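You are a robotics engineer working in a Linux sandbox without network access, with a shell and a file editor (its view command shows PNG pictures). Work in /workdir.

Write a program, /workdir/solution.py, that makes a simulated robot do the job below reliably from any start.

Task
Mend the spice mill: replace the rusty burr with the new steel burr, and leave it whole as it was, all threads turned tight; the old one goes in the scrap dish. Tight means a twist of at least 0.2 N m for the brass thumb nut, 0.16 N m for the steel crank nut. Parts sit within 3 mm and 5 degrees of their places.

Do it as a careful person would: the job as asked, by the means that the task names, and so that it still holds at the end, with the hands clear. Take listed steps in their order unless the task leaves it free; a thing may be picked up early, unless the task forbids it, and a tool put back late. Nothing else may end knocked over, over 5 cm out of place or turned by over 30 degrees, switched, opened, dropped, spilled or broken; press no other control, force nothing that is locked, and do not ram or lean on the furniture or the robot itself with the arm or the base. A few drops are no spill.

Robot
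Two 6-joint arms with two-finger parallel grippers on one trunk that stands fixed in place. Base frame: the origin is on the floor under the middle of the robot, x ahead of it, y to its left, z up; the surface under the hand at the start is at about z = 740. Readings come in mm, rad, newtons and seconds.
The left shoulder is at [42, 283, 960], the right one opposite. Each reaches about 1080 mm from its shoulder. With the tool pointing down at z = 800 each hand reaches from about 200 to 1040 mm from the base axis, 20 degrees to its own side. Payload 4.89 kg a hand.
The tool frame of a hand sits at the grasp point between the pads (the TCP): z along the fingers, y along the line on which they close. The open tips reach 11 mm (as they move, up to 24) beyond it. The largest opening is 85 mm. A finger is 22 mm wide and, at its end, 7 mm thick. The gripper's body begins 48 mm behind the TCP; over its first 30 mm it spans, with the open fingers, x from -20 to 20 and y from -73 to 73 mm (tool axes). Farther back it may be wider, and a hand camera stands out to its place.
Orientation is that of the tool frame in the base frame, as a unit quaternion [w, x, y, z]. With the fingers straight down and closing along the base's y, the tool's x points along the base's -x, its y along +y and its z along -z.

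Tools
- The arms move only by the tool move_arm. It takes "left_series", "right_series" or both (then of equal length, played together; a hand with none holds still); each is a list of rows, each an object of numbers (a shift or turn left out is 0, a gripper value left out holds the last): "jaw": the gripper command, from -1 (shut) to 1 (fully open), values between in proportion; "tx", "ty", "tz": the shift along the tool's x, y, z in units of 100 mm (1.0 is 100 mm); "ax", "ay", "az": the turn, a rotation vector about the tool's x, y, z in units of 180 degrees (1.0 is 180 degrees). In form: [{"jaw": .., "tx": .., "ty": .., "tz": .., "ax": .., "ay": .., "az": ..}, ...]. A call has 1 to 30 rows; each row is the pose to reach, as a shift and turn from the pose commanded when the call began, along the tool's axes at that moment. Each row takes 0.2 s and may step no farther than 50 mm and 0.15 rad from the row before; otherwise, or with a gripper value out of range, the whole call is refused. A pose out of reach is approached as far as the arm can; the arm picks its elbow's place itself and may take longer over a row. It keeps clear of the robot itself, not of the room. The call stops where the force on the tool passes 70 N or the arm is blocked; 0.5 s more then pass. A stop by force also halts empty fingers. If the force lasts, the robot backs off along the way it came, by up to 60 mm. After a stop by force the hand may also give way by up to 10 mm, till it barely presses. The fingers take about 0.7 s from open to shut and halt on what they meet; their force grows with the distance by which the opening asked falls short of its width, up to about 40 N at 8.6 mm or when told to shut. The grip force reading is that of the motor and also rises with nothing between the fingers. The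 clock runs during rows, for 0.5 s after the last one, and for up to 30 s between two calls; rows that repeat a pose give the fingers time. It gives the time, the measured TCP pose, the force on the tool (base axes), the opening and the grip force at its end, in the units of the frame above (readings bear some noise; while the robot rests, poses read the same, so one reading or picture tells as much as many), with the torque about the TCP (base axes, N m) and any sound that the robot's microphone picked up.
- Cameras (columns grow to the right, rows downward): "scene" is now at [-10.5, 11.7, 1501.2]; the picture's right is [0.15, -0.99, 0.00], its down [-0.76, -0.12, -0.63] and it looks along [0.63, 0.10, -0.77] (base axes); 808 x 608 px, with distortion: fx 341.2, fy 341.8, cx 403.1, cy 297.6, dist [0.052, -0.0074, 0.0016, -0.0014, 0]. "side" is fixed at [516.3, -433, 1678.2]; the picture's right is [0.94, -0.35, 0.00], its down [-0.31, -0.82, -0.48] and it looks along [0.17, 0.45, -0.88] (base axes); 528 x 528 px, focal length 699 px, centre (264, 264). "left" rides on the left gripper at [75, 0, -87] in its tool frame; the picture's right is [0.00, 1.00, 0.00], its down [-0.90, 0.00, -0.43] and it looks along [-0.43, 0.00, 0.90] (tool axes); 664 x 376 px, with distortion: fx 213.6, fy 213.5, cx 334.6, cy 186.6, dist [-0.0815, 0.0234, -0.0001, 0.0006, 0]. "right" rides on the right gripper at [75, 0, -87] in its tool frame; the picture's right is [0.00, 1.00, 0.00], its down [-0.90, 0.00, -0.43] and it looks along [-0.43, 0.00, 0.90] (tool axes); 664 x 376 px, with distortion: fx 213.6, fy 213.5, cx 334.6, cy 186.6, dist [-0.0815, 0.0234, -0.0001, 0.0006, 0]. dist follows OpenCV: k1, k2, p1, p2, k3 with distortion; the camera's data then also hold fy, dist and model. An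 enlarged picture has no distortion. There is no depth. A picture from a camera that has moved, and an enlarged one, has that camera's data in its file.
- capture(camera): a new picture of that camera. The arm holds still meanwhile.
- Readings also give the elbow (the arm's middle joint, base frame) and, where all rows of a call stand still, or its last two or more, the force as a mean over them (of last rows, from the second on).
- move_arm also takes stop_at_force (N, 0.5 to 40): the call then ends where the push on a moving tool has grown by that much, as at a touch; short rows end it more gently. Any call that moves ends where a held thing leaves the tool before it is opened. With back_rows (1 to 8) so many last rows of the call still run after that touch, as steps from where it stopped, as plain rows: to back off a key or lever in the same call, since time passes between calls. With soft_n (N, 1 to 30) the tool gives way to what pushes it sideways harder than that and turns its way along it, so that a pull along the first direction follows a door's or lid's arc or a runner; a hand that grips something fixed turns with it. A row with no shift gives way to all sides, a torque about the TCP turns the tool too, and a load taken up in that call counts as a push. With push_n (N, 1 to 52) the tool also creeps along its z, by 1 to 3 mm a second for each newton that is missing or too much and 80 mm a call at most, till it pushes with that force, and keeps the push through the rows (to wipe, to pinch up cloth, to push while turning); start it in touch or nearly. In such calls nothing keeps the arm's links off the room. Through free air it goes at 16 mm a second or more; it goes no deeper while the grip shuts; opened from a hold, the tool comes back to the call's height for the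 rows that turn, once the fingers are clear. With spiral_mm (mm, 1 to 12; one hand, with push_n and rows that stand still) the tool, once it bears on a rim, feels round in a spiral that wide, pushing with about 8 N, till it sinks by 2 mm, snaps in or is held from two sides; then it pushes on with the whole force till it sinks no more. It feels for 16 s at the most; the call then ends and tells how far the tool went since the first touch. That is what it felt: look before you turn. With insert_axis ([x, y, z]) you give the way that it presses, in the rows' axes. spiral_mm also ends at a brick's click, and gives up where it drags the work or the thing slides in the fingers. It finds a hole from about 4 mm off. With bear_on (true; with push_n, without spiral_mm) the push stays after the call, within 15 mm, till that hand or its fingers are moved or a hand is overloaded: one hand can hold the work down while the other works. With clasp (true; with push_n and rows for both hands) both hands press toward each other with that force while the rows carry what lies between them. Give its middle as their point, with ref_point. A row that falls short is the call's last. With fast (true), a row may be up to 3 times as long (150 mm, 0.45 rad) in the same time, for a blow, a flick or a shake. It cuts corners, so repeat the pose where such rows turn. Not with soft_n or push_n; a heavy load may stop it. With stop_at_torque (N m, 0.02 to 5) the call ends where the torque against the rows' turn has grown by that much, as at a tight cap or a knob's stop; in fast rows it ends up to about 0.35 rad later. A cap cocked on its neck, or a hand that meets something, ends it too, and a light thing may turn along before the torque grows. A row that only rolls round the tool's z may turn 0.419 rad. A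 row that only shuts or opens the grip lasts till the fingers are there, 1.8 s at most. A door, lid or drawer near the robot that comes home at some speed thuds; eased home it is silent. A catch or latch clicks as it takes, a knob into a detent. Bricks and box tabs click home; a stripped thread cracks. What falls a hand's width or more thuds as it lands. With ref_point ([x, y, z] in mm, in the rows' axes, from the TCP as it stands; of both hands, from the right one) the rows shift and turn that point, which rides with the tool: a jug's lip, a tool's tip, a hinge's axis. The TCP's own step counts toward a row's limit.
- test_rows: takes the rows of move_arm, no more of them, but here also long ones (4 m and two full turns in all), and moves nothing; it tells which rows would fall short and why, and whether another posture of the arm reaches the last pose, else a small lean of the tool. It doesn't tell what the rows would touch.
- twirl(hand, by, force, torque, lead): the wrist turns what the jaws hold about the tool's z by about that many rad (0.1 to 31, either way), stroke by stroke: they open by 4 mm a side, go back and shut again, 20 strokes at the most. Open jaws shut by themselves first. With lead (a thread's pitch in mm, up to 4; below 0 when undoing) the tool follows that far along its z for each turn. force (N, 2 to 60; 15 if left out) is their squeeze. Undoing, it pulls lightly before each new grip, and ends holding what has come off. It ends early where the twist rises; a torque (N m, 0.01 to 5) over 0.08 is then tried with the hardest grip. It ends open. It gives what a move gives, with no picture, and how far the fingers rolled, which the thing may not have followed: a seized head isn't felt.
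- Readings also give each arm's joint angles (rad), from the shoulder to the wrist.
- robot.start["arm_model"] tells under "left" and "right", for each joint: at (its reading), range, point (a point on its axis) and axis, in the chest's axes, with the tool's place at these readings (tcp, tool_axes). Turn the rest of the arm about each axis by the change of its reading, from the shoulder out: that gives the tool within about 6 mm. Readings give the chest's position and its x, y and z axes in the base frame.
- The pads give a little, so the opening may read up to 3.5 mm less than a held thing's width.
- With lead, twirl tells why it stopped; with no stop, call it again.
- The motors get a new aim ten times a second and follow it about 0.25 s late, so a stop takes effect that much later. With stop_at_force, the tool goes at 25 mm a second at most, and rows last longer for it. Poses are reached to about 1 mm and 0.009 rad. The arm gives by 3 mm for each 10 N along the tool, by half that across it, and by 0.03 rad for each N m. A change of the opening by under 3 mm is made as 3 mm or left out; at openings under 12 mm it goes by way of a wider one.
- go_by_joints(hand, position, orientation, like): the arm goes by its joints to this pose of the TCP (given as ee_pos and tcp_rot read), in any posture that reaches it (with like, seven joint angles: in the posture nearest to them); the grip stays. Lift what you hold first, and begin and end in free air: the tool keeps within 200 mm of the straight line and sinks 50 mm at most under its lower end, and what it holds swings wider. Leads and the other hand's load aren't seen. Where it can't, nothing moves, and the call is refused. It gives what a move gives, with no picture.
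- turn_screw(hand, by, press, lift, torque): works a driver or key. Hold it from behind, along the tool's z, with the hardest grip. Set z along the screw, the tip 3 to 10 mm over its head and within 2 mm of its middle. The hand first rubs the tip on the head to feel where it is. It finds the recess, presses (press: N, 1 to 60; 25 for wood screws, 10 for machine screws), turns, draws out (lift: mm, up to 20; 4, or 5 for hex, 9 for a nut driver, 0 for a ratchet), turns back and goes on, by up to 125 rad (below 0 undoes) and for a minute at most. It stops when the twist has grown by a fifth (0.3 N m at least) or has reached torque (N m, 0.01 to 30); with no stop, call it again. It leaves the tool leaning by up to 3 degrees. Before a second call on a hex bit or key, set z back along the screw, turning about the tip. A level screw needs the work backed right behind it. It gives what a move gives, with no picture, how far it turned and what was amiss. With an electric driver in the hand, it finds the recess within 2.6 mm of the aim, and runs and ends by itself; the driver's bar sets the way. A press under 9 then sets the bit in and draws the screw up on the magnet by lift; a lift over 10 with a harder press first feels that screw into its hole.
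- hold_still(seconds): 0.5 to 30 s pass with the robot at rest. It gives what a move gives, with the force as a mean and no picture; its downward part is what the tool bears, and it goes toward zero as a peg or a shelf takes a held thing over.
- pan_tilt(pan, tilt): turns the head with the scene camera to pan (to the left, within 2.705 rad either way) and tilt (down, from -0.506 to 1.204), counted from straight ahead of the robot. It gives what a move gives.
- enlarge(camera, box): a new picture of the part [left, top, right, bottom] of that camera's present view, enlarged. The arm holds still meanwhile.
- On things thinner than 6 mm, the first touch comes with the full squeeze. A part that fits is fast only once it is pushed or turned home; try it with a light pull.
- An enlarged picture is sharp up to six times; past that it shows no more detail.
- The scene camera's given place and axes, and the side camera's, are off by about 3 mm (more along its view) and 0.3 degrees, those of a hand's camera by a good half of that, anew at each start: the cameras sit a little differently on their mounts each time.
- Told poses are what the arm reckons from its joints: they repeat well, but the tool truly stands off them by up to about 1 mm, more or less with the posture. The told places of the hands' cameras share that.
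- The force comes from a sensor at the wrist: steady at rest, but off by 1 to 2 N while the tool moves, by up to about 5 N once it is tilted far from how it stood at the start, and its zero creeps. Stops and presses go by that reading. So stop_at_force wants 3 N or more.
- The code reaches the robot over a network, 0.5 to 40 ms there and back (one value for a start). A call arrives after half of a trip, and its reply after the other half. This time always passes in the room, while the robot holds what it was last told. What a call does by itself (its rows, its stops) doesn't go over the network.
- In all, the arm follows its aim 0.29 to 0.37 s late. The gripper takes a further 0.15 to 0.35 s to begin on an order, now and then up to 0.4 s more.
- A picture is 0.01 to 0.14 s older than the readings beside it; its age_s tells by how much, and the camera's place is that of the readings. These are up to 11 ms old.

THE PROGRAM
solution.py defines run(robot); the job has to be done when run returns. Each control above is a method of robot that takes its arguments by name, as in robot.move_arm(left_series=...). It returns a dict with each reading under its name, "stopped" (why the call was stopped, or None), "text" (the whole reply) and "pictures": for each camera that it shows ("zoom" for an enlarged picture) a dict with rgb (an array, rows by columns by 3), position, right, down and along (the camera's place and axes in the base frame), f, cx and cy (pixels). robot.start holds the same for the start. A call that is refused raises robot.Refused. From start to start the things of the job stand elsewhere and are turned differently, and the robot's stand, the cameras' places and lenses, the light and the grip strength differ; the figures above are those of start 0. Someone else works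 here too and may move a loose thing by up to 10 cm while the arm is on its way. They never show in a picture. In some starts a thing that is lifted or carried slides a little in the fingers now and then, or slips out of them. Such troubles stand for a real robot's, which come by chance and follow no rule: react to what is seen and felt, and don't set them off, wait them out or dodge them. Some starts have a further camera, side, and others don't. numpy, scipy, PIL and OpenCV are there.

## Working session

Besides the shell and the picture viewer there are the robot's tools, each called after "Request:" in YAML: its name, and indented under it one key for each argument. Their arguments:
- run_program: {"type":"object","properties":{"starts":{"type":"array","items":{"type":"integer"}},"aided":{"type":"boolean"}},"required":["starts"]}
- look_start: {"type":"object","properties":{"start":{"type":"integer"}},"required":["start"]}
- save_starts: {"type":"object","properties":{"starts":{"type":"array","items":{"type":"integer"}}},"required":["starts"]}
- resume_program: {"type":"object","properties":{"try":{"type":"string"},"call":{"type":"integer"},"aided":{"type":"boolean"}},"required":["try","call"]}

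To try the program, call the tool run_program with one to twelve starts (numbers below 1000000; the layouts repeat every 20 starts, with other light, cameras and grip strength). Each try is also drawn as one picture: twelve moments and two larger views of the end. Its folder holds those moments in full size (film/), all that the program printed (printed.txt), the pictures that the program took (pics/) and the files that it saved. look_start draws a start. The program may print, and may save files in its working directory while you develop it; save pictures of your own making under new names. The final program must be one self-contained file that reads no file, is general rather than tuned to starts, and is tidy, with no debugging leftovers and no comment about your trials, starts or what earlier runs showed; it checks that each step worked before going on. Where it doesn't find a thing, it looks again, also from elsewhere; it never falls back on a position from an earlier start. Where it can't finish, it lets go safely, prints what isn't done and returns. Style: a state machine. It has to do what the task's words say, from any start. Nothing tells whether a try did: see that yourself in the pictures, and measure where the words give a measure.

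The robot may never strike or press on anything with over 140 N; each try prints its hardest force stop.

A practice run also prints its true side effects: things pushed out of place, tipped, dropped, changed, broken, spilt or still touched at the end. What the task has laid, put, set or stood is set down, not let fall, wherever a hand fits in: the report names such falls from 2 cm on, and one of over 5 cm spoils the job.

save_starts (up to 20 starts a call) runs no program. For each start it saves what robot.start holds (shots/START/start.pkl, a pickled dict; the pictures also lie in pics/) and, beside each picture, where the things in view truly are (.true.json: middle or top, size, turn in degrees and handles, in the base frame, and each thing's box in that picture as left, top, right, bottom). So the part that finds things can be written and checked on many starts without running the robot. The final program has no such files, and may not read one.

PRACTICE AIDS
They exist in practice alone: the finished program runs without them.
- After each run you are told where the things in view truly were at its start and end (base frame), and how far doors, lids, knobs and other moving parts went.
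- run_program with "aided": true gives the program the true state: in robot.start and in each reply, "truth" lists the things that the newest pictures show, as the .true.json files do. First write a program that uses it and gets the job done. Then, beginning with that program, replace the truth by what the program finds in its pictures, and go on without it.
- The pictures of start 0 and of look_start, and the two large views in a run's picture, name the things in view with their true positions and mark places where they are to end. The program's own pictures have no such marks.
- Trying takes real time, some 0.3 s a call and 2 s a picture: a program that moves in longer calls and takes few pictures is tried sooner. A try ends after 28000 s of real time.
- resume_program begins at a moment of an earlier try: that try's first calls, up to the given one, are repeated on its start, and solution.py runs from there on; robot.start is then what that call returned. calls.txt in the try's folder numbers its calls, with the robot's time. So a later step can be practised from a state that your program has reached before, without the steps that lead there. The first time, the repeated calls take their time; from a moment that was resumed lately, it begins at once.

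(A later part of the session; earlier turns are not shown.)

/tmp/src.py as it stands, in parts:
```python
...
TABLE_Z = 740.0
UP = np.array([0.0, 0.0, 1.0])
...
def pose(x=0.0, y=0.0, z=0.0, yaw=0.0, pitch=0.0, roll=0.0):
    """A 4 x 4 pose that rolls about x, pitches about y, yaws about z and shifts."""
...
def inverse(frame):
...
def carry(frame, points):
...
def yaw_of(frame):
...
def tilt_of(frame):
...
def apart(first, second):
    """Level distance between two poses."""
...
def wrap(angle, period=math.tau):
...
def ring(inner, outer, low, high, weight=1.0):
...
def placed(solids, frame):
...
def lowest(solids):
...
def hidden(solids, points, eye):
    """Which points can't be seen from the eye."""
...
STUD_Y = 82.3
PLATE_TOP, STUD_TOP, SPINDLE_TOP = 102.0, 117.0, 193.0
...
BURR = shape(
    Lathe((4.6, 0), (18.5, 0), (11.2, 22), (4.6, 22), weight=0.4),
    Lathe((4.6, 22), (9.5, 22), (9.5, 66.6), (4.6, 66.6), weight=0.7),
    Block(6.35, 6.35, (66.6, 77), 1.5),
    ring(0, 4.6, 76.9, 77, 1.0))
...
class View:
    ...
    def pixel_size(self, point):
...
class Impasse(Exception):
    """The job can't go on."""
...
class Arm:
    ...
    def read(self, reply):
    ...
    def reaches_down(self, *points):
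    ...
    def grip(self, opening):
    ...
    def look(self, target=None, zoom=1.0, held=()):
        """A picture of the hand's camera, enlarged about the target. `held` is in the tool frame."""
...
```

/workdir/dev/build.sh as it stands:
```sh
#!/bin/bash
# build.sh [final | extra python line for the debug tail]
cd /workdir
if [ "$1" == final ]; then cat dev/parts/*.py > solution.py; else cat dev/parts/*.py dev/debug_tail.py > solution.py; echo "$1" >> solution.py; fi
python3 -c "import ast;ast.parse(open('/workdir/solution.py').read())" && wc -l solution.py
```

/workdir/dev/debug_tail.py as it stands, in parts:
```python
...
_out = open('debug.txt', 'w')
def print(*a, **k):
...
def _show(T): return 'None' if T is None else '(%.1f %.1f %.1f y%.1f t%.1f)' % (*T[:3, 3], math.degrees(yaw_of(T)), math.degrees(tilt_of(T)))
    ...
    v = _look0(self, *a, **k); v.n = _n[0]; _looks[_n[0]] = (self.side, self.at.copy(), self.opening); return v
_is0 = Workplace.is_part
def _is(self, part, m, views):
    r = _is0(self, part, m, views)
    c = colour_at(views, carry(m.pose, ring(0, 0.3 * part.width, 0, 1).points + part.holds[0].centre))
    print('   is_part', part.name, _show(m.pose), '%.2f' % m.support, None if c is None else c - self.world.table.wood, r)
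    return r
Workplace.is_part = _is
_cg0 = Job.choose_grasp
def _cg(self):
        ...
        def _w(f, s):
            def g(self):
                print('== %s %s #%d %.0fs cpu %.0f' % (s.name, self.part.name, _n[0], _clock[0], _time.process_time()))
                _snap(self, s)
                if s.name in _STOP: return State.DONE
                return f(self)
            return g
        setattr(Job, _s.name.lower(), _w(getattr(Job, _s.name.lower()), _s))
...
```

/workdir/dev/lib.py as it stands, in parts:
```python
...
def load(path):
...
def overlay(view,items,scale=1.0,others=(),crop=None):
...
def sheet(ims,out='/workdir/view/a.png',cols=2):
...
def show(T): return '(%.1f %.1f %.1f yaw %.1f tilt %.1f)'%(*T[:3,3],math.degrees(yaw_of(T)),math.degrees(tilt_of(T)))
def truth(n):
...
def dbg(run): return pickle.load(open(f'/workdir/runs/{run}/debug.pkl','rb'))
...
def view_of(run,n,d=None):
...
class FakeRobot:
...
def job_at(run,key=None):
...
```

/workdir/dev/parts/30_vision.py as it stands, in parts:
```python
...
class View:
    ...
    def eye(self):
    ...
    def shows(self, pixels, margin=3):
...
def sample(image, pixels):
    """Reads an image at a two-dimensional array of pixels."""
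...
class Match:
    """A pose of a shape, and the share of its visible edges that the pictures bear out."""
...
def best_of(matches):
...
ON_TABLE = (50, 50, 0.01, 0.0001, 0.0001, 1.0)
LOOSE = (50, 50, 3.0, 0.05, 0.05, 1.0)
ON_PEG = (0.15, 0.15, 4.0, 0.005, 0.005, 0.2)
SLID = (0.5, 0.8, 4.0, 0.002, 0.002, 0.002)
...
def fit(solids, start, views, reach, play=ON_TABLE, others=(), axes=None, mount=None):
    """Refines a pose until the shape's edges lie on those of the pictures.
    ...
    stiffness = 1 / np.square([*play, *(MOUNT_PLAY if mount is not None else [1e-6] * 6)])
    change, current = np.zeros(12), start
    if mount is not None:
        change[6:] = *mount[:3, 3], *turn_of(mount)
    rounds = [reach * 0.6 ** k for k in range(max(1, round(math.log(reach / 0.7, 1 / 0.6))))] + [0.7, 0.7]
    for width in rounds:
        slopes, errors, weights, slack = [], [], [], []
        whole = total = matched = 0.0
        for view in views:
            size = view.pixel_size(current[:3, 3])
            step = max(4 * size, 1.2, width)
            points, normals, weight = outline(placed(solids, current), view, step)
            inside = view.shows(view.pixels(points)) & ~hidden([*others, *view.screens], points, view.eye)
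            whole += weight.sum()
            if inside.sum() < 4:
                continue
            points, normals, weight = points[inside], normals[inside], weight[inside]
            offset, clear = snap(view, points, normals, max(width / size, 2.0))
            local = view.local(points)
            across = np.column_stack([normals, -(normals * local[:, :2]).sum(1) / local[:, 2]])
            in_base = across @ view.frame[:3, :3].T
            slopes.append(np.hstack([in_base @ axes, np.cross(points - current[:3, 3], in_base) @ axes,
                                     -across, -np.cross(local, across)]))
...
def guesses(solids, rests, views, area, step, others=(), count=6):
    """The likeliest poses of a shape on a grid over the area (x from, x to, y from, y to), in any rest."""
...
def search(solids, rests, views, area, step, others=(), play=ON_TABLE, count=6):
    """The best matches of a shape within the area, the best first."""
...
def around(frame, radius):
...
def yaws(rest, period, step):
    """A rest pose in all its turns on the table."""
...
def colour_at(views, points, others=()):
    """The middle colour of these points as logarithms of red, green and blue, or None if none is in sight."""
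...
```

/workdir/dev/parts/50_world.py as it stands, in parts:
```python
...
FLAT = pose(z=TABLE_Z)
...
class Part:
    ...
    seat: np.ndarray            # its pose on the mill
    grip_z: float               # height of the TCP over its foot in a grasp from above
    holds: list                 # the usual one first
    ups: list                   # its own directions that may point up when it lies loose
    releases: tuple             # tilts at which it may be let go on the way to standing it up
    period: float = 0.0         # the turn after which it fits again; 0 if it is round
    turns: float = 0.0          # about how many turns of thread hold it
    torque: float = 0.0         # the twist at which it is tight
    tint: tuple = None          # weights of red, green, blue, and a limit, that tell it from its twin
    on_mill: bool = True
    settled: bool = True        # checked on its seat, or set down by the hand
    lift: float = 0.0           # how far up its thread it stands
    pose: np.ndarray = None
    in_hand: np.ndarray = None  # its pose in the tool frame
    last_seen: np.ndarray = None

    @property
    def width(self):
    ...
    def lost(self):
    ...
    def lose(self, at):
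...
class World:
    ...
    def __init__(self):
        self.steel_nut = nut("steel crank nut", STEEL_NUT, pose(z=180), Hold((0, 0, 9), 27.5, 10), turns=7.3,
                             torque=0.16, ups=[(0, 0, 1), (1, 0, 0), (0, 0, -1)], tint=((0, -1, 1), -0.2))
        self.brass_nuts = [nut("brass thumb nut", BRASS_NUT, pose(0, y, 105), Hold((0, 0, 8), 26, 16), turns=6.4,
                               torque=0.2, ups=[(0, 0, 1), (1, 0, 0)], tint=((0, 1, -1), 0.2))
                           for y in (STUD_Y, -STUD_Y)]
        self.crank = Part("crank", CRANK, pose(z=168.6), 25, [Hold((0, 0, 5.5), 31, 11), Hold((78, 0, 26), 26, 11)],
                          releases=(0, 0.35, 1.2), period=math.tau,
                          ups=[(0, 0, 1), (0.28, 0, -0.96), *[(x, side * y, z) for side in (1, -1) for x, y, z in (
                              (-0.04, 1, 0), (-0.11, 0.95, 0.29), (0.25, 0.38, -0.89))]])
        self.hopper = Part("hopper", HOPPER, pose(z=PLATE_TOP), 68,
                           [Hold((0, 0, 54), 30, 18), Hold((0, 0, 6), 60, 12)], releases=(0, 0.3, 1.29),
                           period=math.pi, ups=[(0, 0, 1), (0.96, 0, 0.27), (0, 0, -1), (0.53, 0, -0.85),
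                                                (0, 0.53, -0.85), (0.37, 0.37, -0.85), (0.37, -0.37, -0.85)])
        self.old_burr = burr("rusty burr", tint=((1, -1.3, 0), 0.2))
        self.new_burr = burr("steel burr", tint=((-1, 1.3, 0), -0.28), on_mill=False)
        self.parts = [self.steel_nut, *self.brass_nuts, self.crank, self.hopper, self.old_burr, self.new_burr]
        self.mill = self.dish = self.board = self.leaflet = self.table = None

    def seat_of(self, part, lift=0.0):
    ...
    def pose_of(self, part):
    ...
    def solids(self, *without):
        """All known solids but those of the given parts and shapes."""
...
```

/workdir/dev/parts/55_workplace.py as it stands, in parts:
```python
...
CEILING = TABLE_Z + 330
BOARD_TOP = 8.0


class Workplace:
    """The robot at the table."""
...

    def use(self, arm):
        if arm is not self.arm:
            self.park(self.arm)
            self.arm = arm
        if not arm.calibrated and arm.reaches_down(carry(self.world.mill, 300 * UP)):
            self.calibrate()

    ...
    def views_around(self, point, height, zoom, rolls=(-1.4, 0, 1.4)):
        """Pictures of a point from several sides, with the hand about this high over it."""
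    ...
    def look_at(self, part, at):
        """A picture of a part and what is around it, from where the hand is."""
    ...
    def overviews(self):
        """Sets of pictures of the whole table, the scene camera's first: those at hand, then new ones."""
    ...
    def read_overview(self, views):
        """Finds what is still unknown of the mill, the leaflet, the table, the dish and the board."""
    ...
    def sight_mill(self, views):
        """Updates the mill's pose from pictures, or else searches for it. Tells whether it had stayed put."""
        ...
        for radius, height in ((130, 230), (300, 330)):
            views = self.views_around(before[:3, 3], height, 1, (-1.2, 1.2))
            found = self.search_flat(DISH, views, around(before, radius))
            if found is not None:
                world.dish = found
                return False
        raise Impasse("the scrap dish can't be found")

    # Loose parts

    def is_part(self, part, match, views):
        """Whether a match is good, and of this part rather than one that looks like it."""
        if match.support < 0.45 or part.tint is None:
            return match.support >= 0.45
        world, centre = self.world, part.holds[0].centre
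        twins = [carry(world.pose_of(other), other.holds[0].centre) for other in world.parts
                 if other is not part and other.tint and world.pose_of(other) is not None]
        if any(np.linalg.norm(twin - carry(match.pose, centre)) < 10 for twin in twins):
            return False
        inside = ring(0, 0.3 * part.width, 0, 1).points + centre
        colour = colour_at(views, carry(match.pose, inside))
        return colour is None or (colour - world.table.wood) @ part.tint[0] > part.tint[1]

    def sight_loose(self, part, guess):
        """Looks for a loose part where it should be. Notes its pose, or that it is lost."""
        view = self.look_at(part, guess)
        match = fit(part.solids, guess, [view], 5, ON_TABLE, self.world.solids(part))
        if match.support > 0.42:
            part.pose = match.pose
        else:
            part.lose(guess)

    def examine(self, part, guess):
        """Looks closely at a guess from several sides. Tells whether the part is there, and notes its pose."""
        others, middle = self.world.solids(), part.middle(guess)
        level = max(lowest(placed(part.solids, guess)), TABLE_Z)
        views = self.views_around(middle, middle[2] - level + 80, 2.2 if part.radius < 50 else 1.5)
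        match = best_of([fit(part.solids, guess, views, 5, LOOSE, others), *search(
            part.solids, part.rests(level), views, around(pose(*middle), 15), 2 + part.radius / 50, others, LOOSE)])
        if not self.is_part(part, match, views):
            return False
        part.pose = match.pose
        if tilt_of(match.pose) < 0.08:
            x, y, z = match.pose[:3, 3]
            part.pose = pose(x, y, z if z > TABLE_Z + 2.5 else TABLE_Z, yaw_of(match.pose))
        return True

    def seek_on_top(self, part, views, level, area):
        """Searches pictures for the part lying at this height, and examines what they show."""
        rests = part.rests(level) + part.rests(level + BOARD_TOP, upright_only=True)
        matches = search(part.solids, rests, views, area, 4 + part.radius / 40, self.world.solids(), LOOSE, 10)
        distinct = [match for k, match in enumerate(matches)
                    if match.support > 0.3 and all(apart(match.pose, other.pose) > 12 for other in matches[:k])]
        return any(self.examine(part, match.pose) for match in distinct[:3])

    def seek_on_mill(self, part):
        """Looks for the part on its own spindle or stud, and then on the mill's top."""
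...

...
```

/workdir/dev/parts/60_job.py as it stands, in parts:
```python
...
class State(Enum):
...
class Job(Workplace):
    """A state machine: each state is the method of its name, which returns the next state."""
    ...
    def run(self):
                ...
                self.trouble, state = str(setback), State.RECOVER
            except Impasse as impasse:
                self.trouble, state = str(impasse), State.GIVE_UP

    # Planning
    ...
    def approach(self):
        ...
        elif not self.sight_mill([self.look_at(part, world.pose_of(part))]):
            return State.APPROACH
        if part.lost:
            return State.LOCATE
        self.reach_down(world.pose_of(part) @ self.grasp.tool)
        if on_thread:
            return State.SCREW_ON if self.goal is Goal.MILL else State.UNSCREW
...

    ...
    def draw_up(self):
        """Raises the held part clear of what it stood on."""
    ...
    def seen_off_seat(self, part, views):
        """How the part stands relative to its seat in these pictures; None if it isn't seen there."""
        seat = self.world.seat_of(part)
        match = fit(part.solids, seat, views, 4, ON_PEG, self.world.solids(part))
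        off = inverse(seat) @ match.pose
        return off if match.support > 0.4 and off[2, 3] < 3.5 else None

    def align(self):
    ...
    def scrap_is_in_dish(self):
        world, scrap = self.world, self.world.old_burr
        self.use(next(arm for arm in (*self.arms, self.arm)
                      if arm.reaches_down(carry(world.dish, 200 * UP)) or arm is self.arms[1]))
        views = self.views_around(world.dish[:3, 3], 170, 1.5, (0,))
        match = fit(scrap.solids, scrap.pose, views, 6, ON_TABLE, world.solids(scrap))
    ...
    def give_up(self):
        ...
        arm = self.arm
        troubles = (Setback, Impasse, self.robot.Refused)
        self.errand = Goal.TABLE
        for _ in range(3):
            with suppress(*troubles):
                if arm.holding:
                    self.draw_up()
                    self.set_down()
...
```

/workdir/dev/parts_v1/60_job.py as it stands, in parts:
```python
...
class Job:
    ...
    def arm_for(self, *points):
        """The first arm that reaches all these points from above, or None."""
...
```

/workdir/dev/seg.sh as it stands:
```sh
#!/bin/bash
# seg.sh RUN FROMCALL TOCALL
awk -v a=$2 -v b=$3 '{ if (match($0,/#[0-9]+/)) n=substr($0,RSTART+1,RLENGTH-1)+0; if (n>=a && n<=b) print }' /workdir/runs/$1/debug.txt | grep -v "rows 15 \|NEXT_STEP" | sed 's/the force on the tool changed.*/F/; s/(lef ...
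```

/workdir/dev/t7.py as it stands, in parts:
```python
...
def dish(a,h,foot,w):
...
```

```bash
cd /workdir && dev/seg.sh 017_start7 155 182 190; dev/seg.sh 017_start7 275 290 190
```

```text
   #158 392s l rows 7 {'saf': 6} (679.1 408.0 813.1 y46.1 t0.0) w 0.61 F [-0.6  0.3  0.3] Tz 0.01 op 34.6 
== PICK steel burr #158 392s cpu 87
   #159 394s l rows 1  (679.1 408.0 813.1 y46.1 t0.0) w 0.61 F [ 0.  -0.3  0.6] Tz 0.02 op 18.7 
   #160 395s l rows 1 {'saf': 8} (678.8 408.0 817.5 y46.1 t0.0) w 0.61 F [-0.5  0.5 -2.6] Tz 0.04 op 18.7 
== FIT_IN steel burr #161 396s cpu 87
   held steel burr d [ 0.43 -0.11  1.53] turn [-0.03  0.89  0.04] sup 0.71 pic 163 
   fit MILL (474.9 116.6 740.0 y-16.7 t0.0) sup 0.78 d [-0.34 -0.12  0.  ] dyaw 0.0 pics [163]
   #165 406s l rows 21 {'saf': 4.0} (474.7 116.8 907.3 y-16.9 t1.1) w 0.07 F [-0.2  0.5 -2.3] Tz 0.01 op 18.7 row 21 : F
   #166 408s l rows 1  (473.5 116.9 907.4 y-16.9 t1.1) w 0.07 F [-0.2  0.2 -0.1] Tz 0.01 op 31.3 
== ALIGN steel burr #167 409s cpu 87
   fit MILL (475.4 116.7 740.0 y-16.7 t0.0) sup 0.78 d [0.51 0.14 0.  ] dyaw -0.0 pics [168]
   fit BURR (475.4 116.7 842.3 y153.0 t0.2) sup 0.61 d [-0.02 -0.04  0.26] dyaw -9.8 pics [168]
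   #170 413s l rows 8 {'saf': 6} (475.0 116.9 907.9 y-16.9 t0.3) w 0.08 F [-0.5  0.2 -0.1] Tz 0.04 op 31.3 
   #171 415s l rows 6 {'stop_at_tor': 0.1} (475.3 117.1 907.9 y-7.3 t0.4) w 0.24 F [-0.6 -0.2 -0.3] Tz 0.02 op 18.7 
   #172 416s l rows 1  (475.2 117.1 907.9 y-7.3 t0.4) w 0.24 F [-0.4  0.4 -0.4] Tz 0.04 op 31.3 
   fit MILL (475.4 116.9 740.0 y-16.7 t0.0) sup 0.79 d [-0.04  0.21 -0.  ] dyaw 0.0 pics [174]
   fit BURR (475.4 117.0 842.3 y172.6 t0.4) sup 0.70 d [0.01 0.08 0.34] dyaw 9.8 pics [174]
   #176 421s l rows 7 {'saf': 6} (475.4 116.8 908.3 y-17.1 t0.3) w 0.07 F [-0.1  0.3  0. ] Tz 0.02 op 31.3 
   #177 424s l rows 6 {'stop_at_tor': 0.1} (475.6 116.6 908.2 y-26.7 t0.2) w -0.10 F [0.  0.3 0. ] Tz 0.04 op 18.7 
   #178 425s l rows 1  (475.6 116.6 908.2 y-26.7 t0.1) w -0.10 F [-0.3  0.6  0.1] Tz 0.02 op 31.3 
   fit MILL (475.3 116.9 740.0 y-16.7 t0.0) sup 0.79 d [-0.04 -0.08 -0.  ] dyaw -0.0 pics [180]
   fit BURR (475.3 116.8 842.0 y161.7 t0.1) sup 0.60 d [-0.01 -0.03  0.02] dyaw -1.1 pics [180]
== APPROACH hopper #180 426s cpu 88
   grasp left MILL (460.6 435.4 808.0 y11.3 t0.0) w 30 rest tilt 0 place lean 0
   fit HOPPER (460.7 435.4 740.0 y11.5 t0.0) sup 0.66 d [ 0.01 -0.04 -0.  ] dyaw 0.2 pics [183]
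   #275 663s l rows 1  (536.9 -156.5 765.1 y-33.4 t0.2) w 0.12 F [0.1 0.4 0.2] Tz 0.04 op 31.0 
   #276 664s l rows 1 {'saf': 8} (536.8 -156.5 769.9 y-33.4 t0.1) w 0.12 F [-0.2  0.1 -1.6] Tz 0.01 op 31.0 
== FIT_IN crank #277 665s cpu 93
   held crank d [ 0.36 -0.06 -0.56] turn [-0.01  0.56 -0.02] sup 0.75 pic 279 
   fit MILL (474.2 116.8 740.0 y-18.2 t0.0) sup 0.72 d [ 0.07  0.72 -0.  ] dyaw 0.4 pics [279]
   #281 672s l rows 8 {'saf': 4.0} (474.8 116.8 943.3 y-18.9 t0.4) w 0.04 F [ 0.   0.5 -1.1] Tz 0.02 op 31.0 row 7 : F
   held crank d [ 0.37  0.14 -0.31] turn [0.01 0.07 0.19] sup 0.67 pic 282 
   #283 676s l rows 3 {'push_n': 6, 'spiral_mm': 4} (474.6 116.6 933.1 y-18.9 t0.3) w 0.04 F [-0.5  0.6  0.6] Tz 0.02 op 31.0 row 3 : it sank and bears again, or is held from two 
   #284 677s l rows 2 {'saf': 4.0} (474.6 116.6 933.1 y-18.9 t0.3) w 0.04 F [-0.4  0.1  0.9] Tz 0.02 op 31.0 row 2 : F
   #285 678s l rows 1  (474.6 116.6 933.1 y-18.9 t0.3) w 0.04 F [-0.1  0.  -0.1] Tz 0.02 op 42.8 
== ALIGN crank #286 679s cpu 94
   fit MILL (473.9 116.8 740.0 y-18.1 t0.0) sup 0.73 d [-0.28 -0.05 -0.  ] dyaw 0.1 pics [287]
   fit CRANK (473.9 116.7 909.2 y161.5 t0.1) sup 0.68 d [-0.09 -0.04  0.62] dyaw 0.0 pics [287]
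== APPROACH steel crank nut #287 679s cpu 94
   grasp left MILL (683.5 119.9 765.0 y-11.0 t0.0) w 27.5 rest tilt 0 place lean 0
   fit STEEL_NUT (683.8 120.1 740.0 y56.5 t0.0) sup 0.64 d [ 0.28  0.16 -0.  ] dyaw 0.0 pics [290]
```

```bash
cd /workdir && cat > dev/t16.py <<'EOF'
exec(open('/workdir/dev/lib.py').read())
ims=[]
run='017_start7'; d=dbg(run)
for e in d['log']:
    if e[0]=='BURR' and e[4][0] in (168,174,180):
        v=view_of(run,e[4][0],d); c=carry(e[2],[0,0,60.]); s=v.pixel_size(c)
        ims.append(overlay(v,[],s*7,crop=(c,200)));ims.append(overlay(v,[placed(BURR,e[2])],s*7,crop=(c,200)))
        print(s)
sheet(ims[::2]+ims[1::2],cols=3)
EOF
python3 dev/t16.py
```

```text
0.5442500460951886
0.5427219073419826
0.5435229479095812
```

View /workdir/view/a.png

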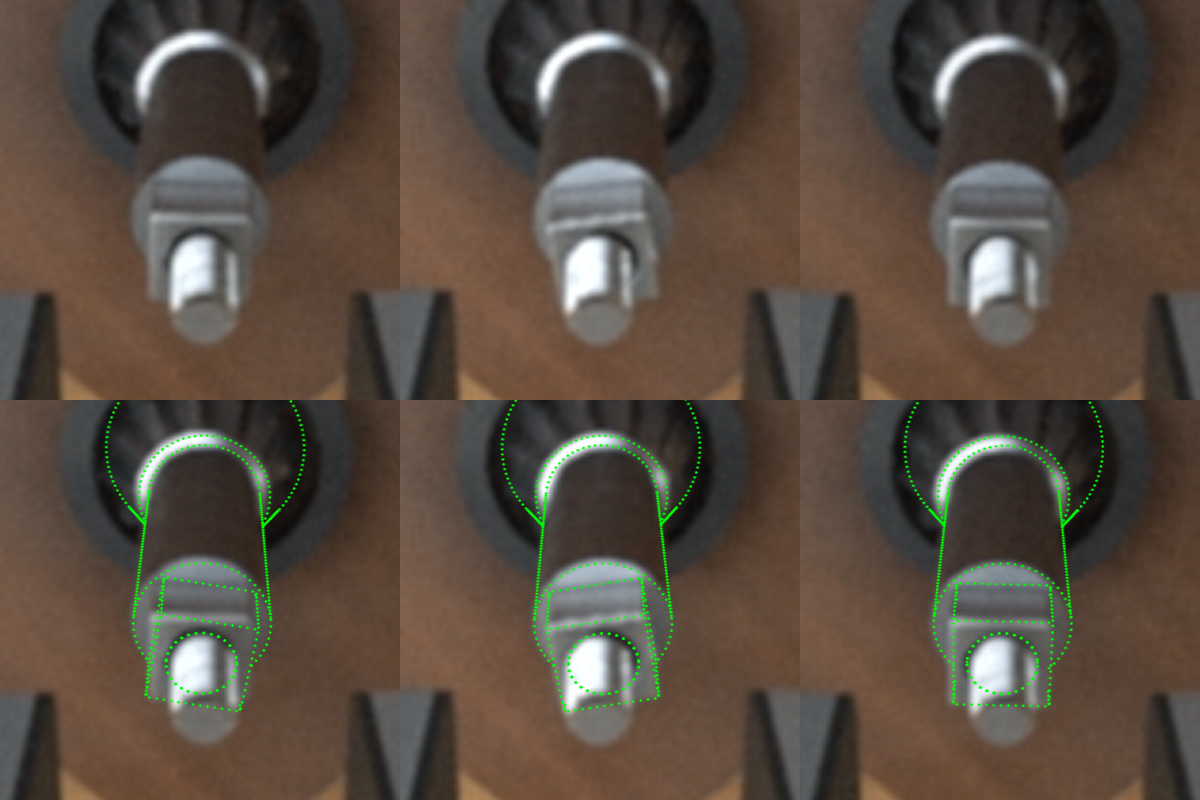

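```bash
cd /workdir && python3 - <<'EOF'
def sub(p, pairs):
    s=open(p).read()
    for a,b in pairs:
        assert s.count(a)==1,(p,a,s.count(a))
        s=s.replace(a,b)
    open(p,'w').write(s)

sub('dev/parts/30_vision.py',[
('''    for view in views:
        pixels = view.pixels(points)
        seen = view.shows(pixels) & ~hidden([*others, *view.screens], points, view.eye)
        if seen.mean() > 0.4:
            return np.median(np.log(sample(view.rgb, pixels[None, seen])[0] + 10.0), axis=0)
    return None
''','''    colours = []
    for view in views:
        pixels = view.pixels(points)
        seen = view.shows(pixels) & ~hidden([*others, *view.screens], points, view.eye)
        if seen.mean() > 0.4:
            colours.append(np.median(np.log(sample(view.rgb, pixels[None, seen])[0] + 10.0), axis=0))
    return np.mean(colours, axis=0) if colours else None
'''),
("LOOSE = (50, 50, 3.0, 0.05, 0.05, 1.0)\n","LEVEL = (50, 50, 3.0, 0.0001, 0.0001, 1.0)\nLOOSE = (50, 50, 3.0, 0.05, 0.05, 1.0)\n"),
])
sub('dev/parts/50_world.py',[
("    tint: tuple = None          # weights of red, green, blue, and a limit, that tell it from its twin\n",
 "    redness: tuple = (-9, 9)    # how much redder than the table it may look\n"),
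(''', ups=[(0, 0, 1), (1, 0, 0), (0, 0, -1)], tint=((0, -1, 1), -0.2))''',''', ups=[(0, 0, 1), (1, 0, 0), (0, 0, -1)])'''),
('''torque=0.2, ups=[(0, 0, 1), (1, 0, 0)], tint=((0, 1, -1), 0.2))
                           for y in (STUD_Y, -STUD_Y)]''','''torque=0.2, ups=[(0, 0, 1), (1, 0, 0)]) for y in (STUD_Y, -STUD_Y)]'''),
('tint=((1, -1.3, 0), 0.2)','redness=(-0.05, 9)'),
('tint=((-1, 1.3, 0), -0.28)','redness=(-9, 0.08)'),
])
s=open('dev/parts/55_workplace.py').read()
i=s.index('    # Loose parts')
s=s[:i]+'''    # Loose parts

    def sight_loose(self, part, guess):
        """Looks for a loose part where it should be. Notes its pose, or that it is lost."""
        view = self.look_at(part, guess)
        match = fit(part.solids, guess, [view], 5, ON_TABLE, self.world.solids(part))
        if match.support > (DOUBTFUL if apart(match.pose, guess) < 1.5 else SURE):
            part.pose = match.pose
        else:
            part.lose(guess)

    def is_twin(self, part, at, views):
        """Whether a thing of the part's shape at this pose is in truth another part."""
        world, centre = self.world, part.holds[0].centre
        known = [carry(world.pose_of(other), other.holds[0].centre) for other in world.parts
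                 if other is not part and world.pose_of(other) is not None]
        if any(np.linalg.norm(point - carry(at, centre)) < 8 for point in known):
            return True
        colour = colour_at(views, carry(at, ring(0, 0.3 * part.width, -8, 8).points + centre))
        redness = 0 if colour is None else (colour - world.table.wood) @ [1, -1, 0]
        return apart(at, world.mill) > 10 and not part.redness[0] < redness < part.redness[1]

    def levelled(self, part, match, views):
        """The match with the part upright, if the pictures bear that out about as well."""
        if tilt_of(match.pose) > 0.2:
            return match
        upright = fit(part.solids, pose(*match.pose[:3, 3], yaw_of(match.pose)), views, 3, LEVEL, self.world.solids())
        if upright.pose[2, 3] < TABLE_Z + 2.5:
            upright.pose[2, 3] = TABLE_Z
        return upright if upright.support > match.support - 0.04 else match

    def examine(self, part, guess):
        """The best match of a part near a guess, in close pictures from several sides."""
        others, middle = self.world.solids(), part.middle(guess)
        level = max(lowest(placed(part.solids, guess)), TABLE_Z)
        views = self.views_around(middle, middle[2] - level + 80, 2.2 if part.radius < 50 else 1.5)
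        match = best_of([fit(part.solids, guess, views, 5, LOOSE, others), *search(
            part.solids, part.rests(level), views, around(pose(*middle), 15), 2 + part.radius / 50, others, LOOSE)])
        return Match(guess) if self.is_twin(part, match.pose, views) else self.levelled(part, match, views)

    def sightings_on_top(self, part, views, level, area):
        """Searches pictures for the part lying at this height, and examines what they show."""
        rests = part.rests(level) + part.rests(level + BOARD_TOP, upright_only=True)
        matches = search(part.solids, rests, views, area, 4 + part.radius / 40, self.world.solids(), LOOSE, 10)
        distinct = [match for k, match in enumerate(matches)
                    if match.support > 0.3 and all(apart(match.pose, other.pose) > 12 for other in matches[:k])]
        for match in distinct[:3]:
            yield self.examine(part, match.pose)

    def sightings_on_mill(self, part):
        """Looks for the part on its own spindle or stud, and then on the mill's top."""
        world = self.world
        for _ in range(2):
            views = self.views_around(carry(world.mill, 130 * UP), 160, 1.5, (-2, 0, 2))
            if self.sight_mill(views):
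                break
        seat = world.seat_of(part)
        rests = [rest for lift in (0, 6, 12)
                 for rest in yaws(pose(z=seat[2, 3] + lift), part.period, 2 / max(part.radius / 4, 8))]
        match = best_of(fit(part.solids, guess, views, 5, LOOSE, world.solids())
                        for guess in guesses(part.solids, rests, views, around(seat, 8), 3))
        yield self.levelled(part, match, views)
        yield from self.sightings_on_top(part, views, TABLE_Z + PLATE_TOP, around(world.mill, 100))

    def sightings(self, part):
        """Matches of a lost part, first from where it was last seen and then from all over the table."""
        world = self.world
        last = next(at for at in (part.last_seen, world.board, world.mill) if at is not None)
        if part.last_seen is not None and apart(last, world.mill) < 150:
            yield from self.sightings_on_mill(part)
        x0, x1, y0, y1 = world.table.area
        sweep = [pose(x, y) for y in np.arange(y0 + 170, y1, 300) for x in (x0 + 150, x0 + 450)]
        for place in [last, *sorted(sweep, key=lambda place: apart(place, last))]:
            point = np.array([*place[:2, 3], TABLE_Z])
            self.use(self.arm_for(point + 270 * UP))
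            yield from self.sightings_on_top(part, self.views_around(point, 270, 1.5), TABLE_Z, around(place, 170))

    def hunt(self, part):
        """Searches for a lost part until it is seen for sure, and notes where it is."""
        best = Match(np.eye(4))
        for match in self.sightings(part):
            best = best_of([best, match])
            if best.support > SURE:
                break
        if best.support < DOUBTFUL:
            raise Impasse(f"the {part.name} can't be found")
        off = inverse(self.world.seat_of(part)) @ best.pose
        fits = part.turns or (off[2, 3] < 3 and abs(wrap(yaw_of(off), part.period)) < 0.15)
        if fits and apart(off, FLAT) < 3 and tilt_of(off) < 0.15:
            part.on_mill, part.lift = True, float(np.clip(off[2, 3], 0, part.turns))
        else:
            part.pose = best.pose
'''
open('dev/parts/55_workplace.py','w').write(s)
sub('dev/parts/55_workplace.py',[
("BOARD_TOP = 8.0\n","BOARD_TOP = 8.0\nDOUBTFUL, SURE = 0.43, 0.56     # support of a match\n"),
("    def use(self, arm):\n",'''    def arm_for(self, point):
        """An arm that reaches this point from above, the one in use first."""
        return next((arm for arm in (self.arm, *self.arms) if arm.reaches_down(point)), self.arm)

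    def use(self, arm):
'''),
])
sub('dev/parts/60_job.py',[
('''            except Impasse as impasse:
                self.trouble, state = str(impasse), State.GIVE_UP
''','''            except Exception as impasse:
                self.trouble, state = str(impasse), State.GIVE_UP
'''),
('''        seat = self.world.seat_of(part)
        match = fit(part.solids, seat, views, 4, ON_PEG, self.world.solids(part))
''','''        seat = self.world.seat_of(part)
        turns = np.array([0, -2, 2, -4, 4]) * (0.08 if part.radius < 50 else 0.03) if part.period else [0]
        match = best_of(fit(part.solids, seat @ pose(yaw=turn), views, 2.5, ON_PEG, self.world.solids(part))
                        for turn in turns)
'''),
('''                return State.APPROACH
            off = self.seen_off_seat(part, views)
''','''                return State.APPROACH
            if part is world.new_burr:
                views.append(arm.look(carry(world.seat_of(part), 70 * UP), 5))
            off = self.seen_off_seat(part, views)
'''),
('''        self.use(next(arm for arm in (*self.arms, self.arm)
                      if arm.reaches_down(carry(world.dish, 200 * UP)) or arm is self.arms[1]))
''','''        self.use(self.arm_for(carry(world.dish, 200 * UP)))
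'''),
('''        troubles = (Setback, Impasse, self.robot.Refused)
''',''),
('''            with suppress(*troubles):
                if arm.holding:
                    self.draw_up()''','''            with suppress(Exception):
                if arm.holding:
                    self.draw_up()'''),
('''        with suppress(*troubles):
            if arm.holding:
                arm.feel''','''        with suppress(Exception):
            if arm.holding:
                arm.feel'''),
('''        with suppress(*troubles):
            arm.grip(max''','''        with suppress(Exception):
            arm.grip(max'''),
])
sub('dev/debug_tail.py',[
('''_is0 = Workplace.is_part
def _is(self, part, m, views):
    r = _is0(self, part, m, views)
    c = colour_at(views, carry(m.pose, ring(0, 0.3 * part.width, 0, 1).points + part.holds[0].centre))
    print('   is_part', part.name, _show(m.pose), '%.2f' % m.support, None if c is None else c - self.world.table.wood, r)
    return r
Workplace.is_part = _is
''','''_is0 = Workplace.is_twin
def _is(self, part, at, views):
    r = _is0(self, part, at, views)
    c = colour_at(views, carry(at, ring(0, 0.3 * part.width, -8, 8).points + part.holds[0].centre))
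    print('   is_twin', part.name, _show(at), None if c is None else c - self.world.table.wood, r)
    return r
Workplace.is_twin = _is
'''),
('''                return f(self)
''','''                try: return f(self)
                except (Setback, Impasse, self.robot.Refused): raise
                except Exception: print('CRASH', _tb.format_exc()[-150:]); _out.write(_tb.format_exc()); raise
'''),
])
EOF
cat > dev/t17.py <<'EOF'
exec(open('/workdir/dev/lib.py').read())
for run in ['017_start1','017_start5','017_start6','017_start7']:
    d=dbg(run)
    for k in d['states']:
        if k[1]=='ALIGN':
            job=job_at(run,k); n=[n for n in d['looks'] if n>k[0]][0]
            v=view_of(run,n,d); job.sight_mill([v]); t=time.time()
            off=job.seen_off_seat(job.part,[v]); print(run,job.part.name,n,show(off) if off is not None else None,'%.1fs'%(time.time()-t))
# dish/board colours with the mean over views
for n in range(20):
    st=pickle.load(open(f'shots/{n}/start.pkl','rb')); job=Job(FakeRobot(st)); views=next(job.overviews()); job.read_overview(views); w=job.world; t=truth(n)
    print(n,'dish',None if w.dish is None else w.dish[:2,3]-t['spice scrap']['top'][:2],'board',None if w.board is None else w.board[:2,3]-(t['spare part board']['centre'][:2] if 'spare part board' in t else 0), 'leaflet',w.leaflet is not None,flush=True)
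EOF
timeout 570 python3 dev/t17.py
```

```text
017_start1 steel burr 183 (0.0 -0.1 -0.2 yaw -0.3 tilt 0.4) 0.2s
017_start1 hopper 198 (0.1 -0.1 0.3 yaw -0.1 tilt 0.0) 0.4s
017_start1 crank 291 (0.0 -0.1 0.5 yaw 0.3 tilt 0.1) 0.3s
017_start5 steel burr 206 (0.0 -0.0 0.3 yaw -2.1 tilt 0.1) 0.2s
017_start5 hopper 224 (-0.0 0.2 0.1 yaw -0.0 tilt 0.2) 0.4s
017_start5 crank 313 (0.0 0.2 -1.0 yaw -0.2 tilt 0.2) 0.3s
017_start6 steel burr 226 (0.0 -0.0 -0.5 yaw -0.1 tilt 0.1) 0.2s
017_start6 hopper 241 (-0.0 -0.1 0.3 yaw 0.1 tilt 0.1) 0.4s
017_start6 crank 408 (0.1 0.0 -0.4 yaw 0.7 tilt 0.1) 0.3s
017_start7 steel burr 168 (0.0 0.1 -0.1 yaw -7.3 tilt 0.3) 0.2s
017_start7 hopper 195 (0.0 0.1 0.4 yaw -0.2 tilt 0.1) 0.4s
017_start7 crank 287 (0.1 0.1 0.6 yaw 0.1 tilt 0.1) 0.3s
0 dish [-0.32  1.36] board [-1.38  0.41] leaflet True
1 dish [1.76 0.35] board [0.19 2.48] leaflet True
2 dish [-3.42 -2.3 ] board [-0.05 -3.76] leaflet True
3 dish [1.1  0.05] board [-0.59 -0.32] leaflet True
4 dish [-4.81  6.89] board [705.23 442.99] leaflet True
5 dish [-0.42 -5.98] board [ 1.03 -4.46] leaflet True
6 dish [ 2.09 -0.07] board [0.27 2.95] leaflet True
7 dish [-0.36 -1.44] board [-2.61 -1.16] leaflet True
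8 dish [-3.66  4.24] board [-1.79  1.94] leaflet True
```

```bash
cd /workdir && dev/build.sh
```

```text
1927 solution.py
```

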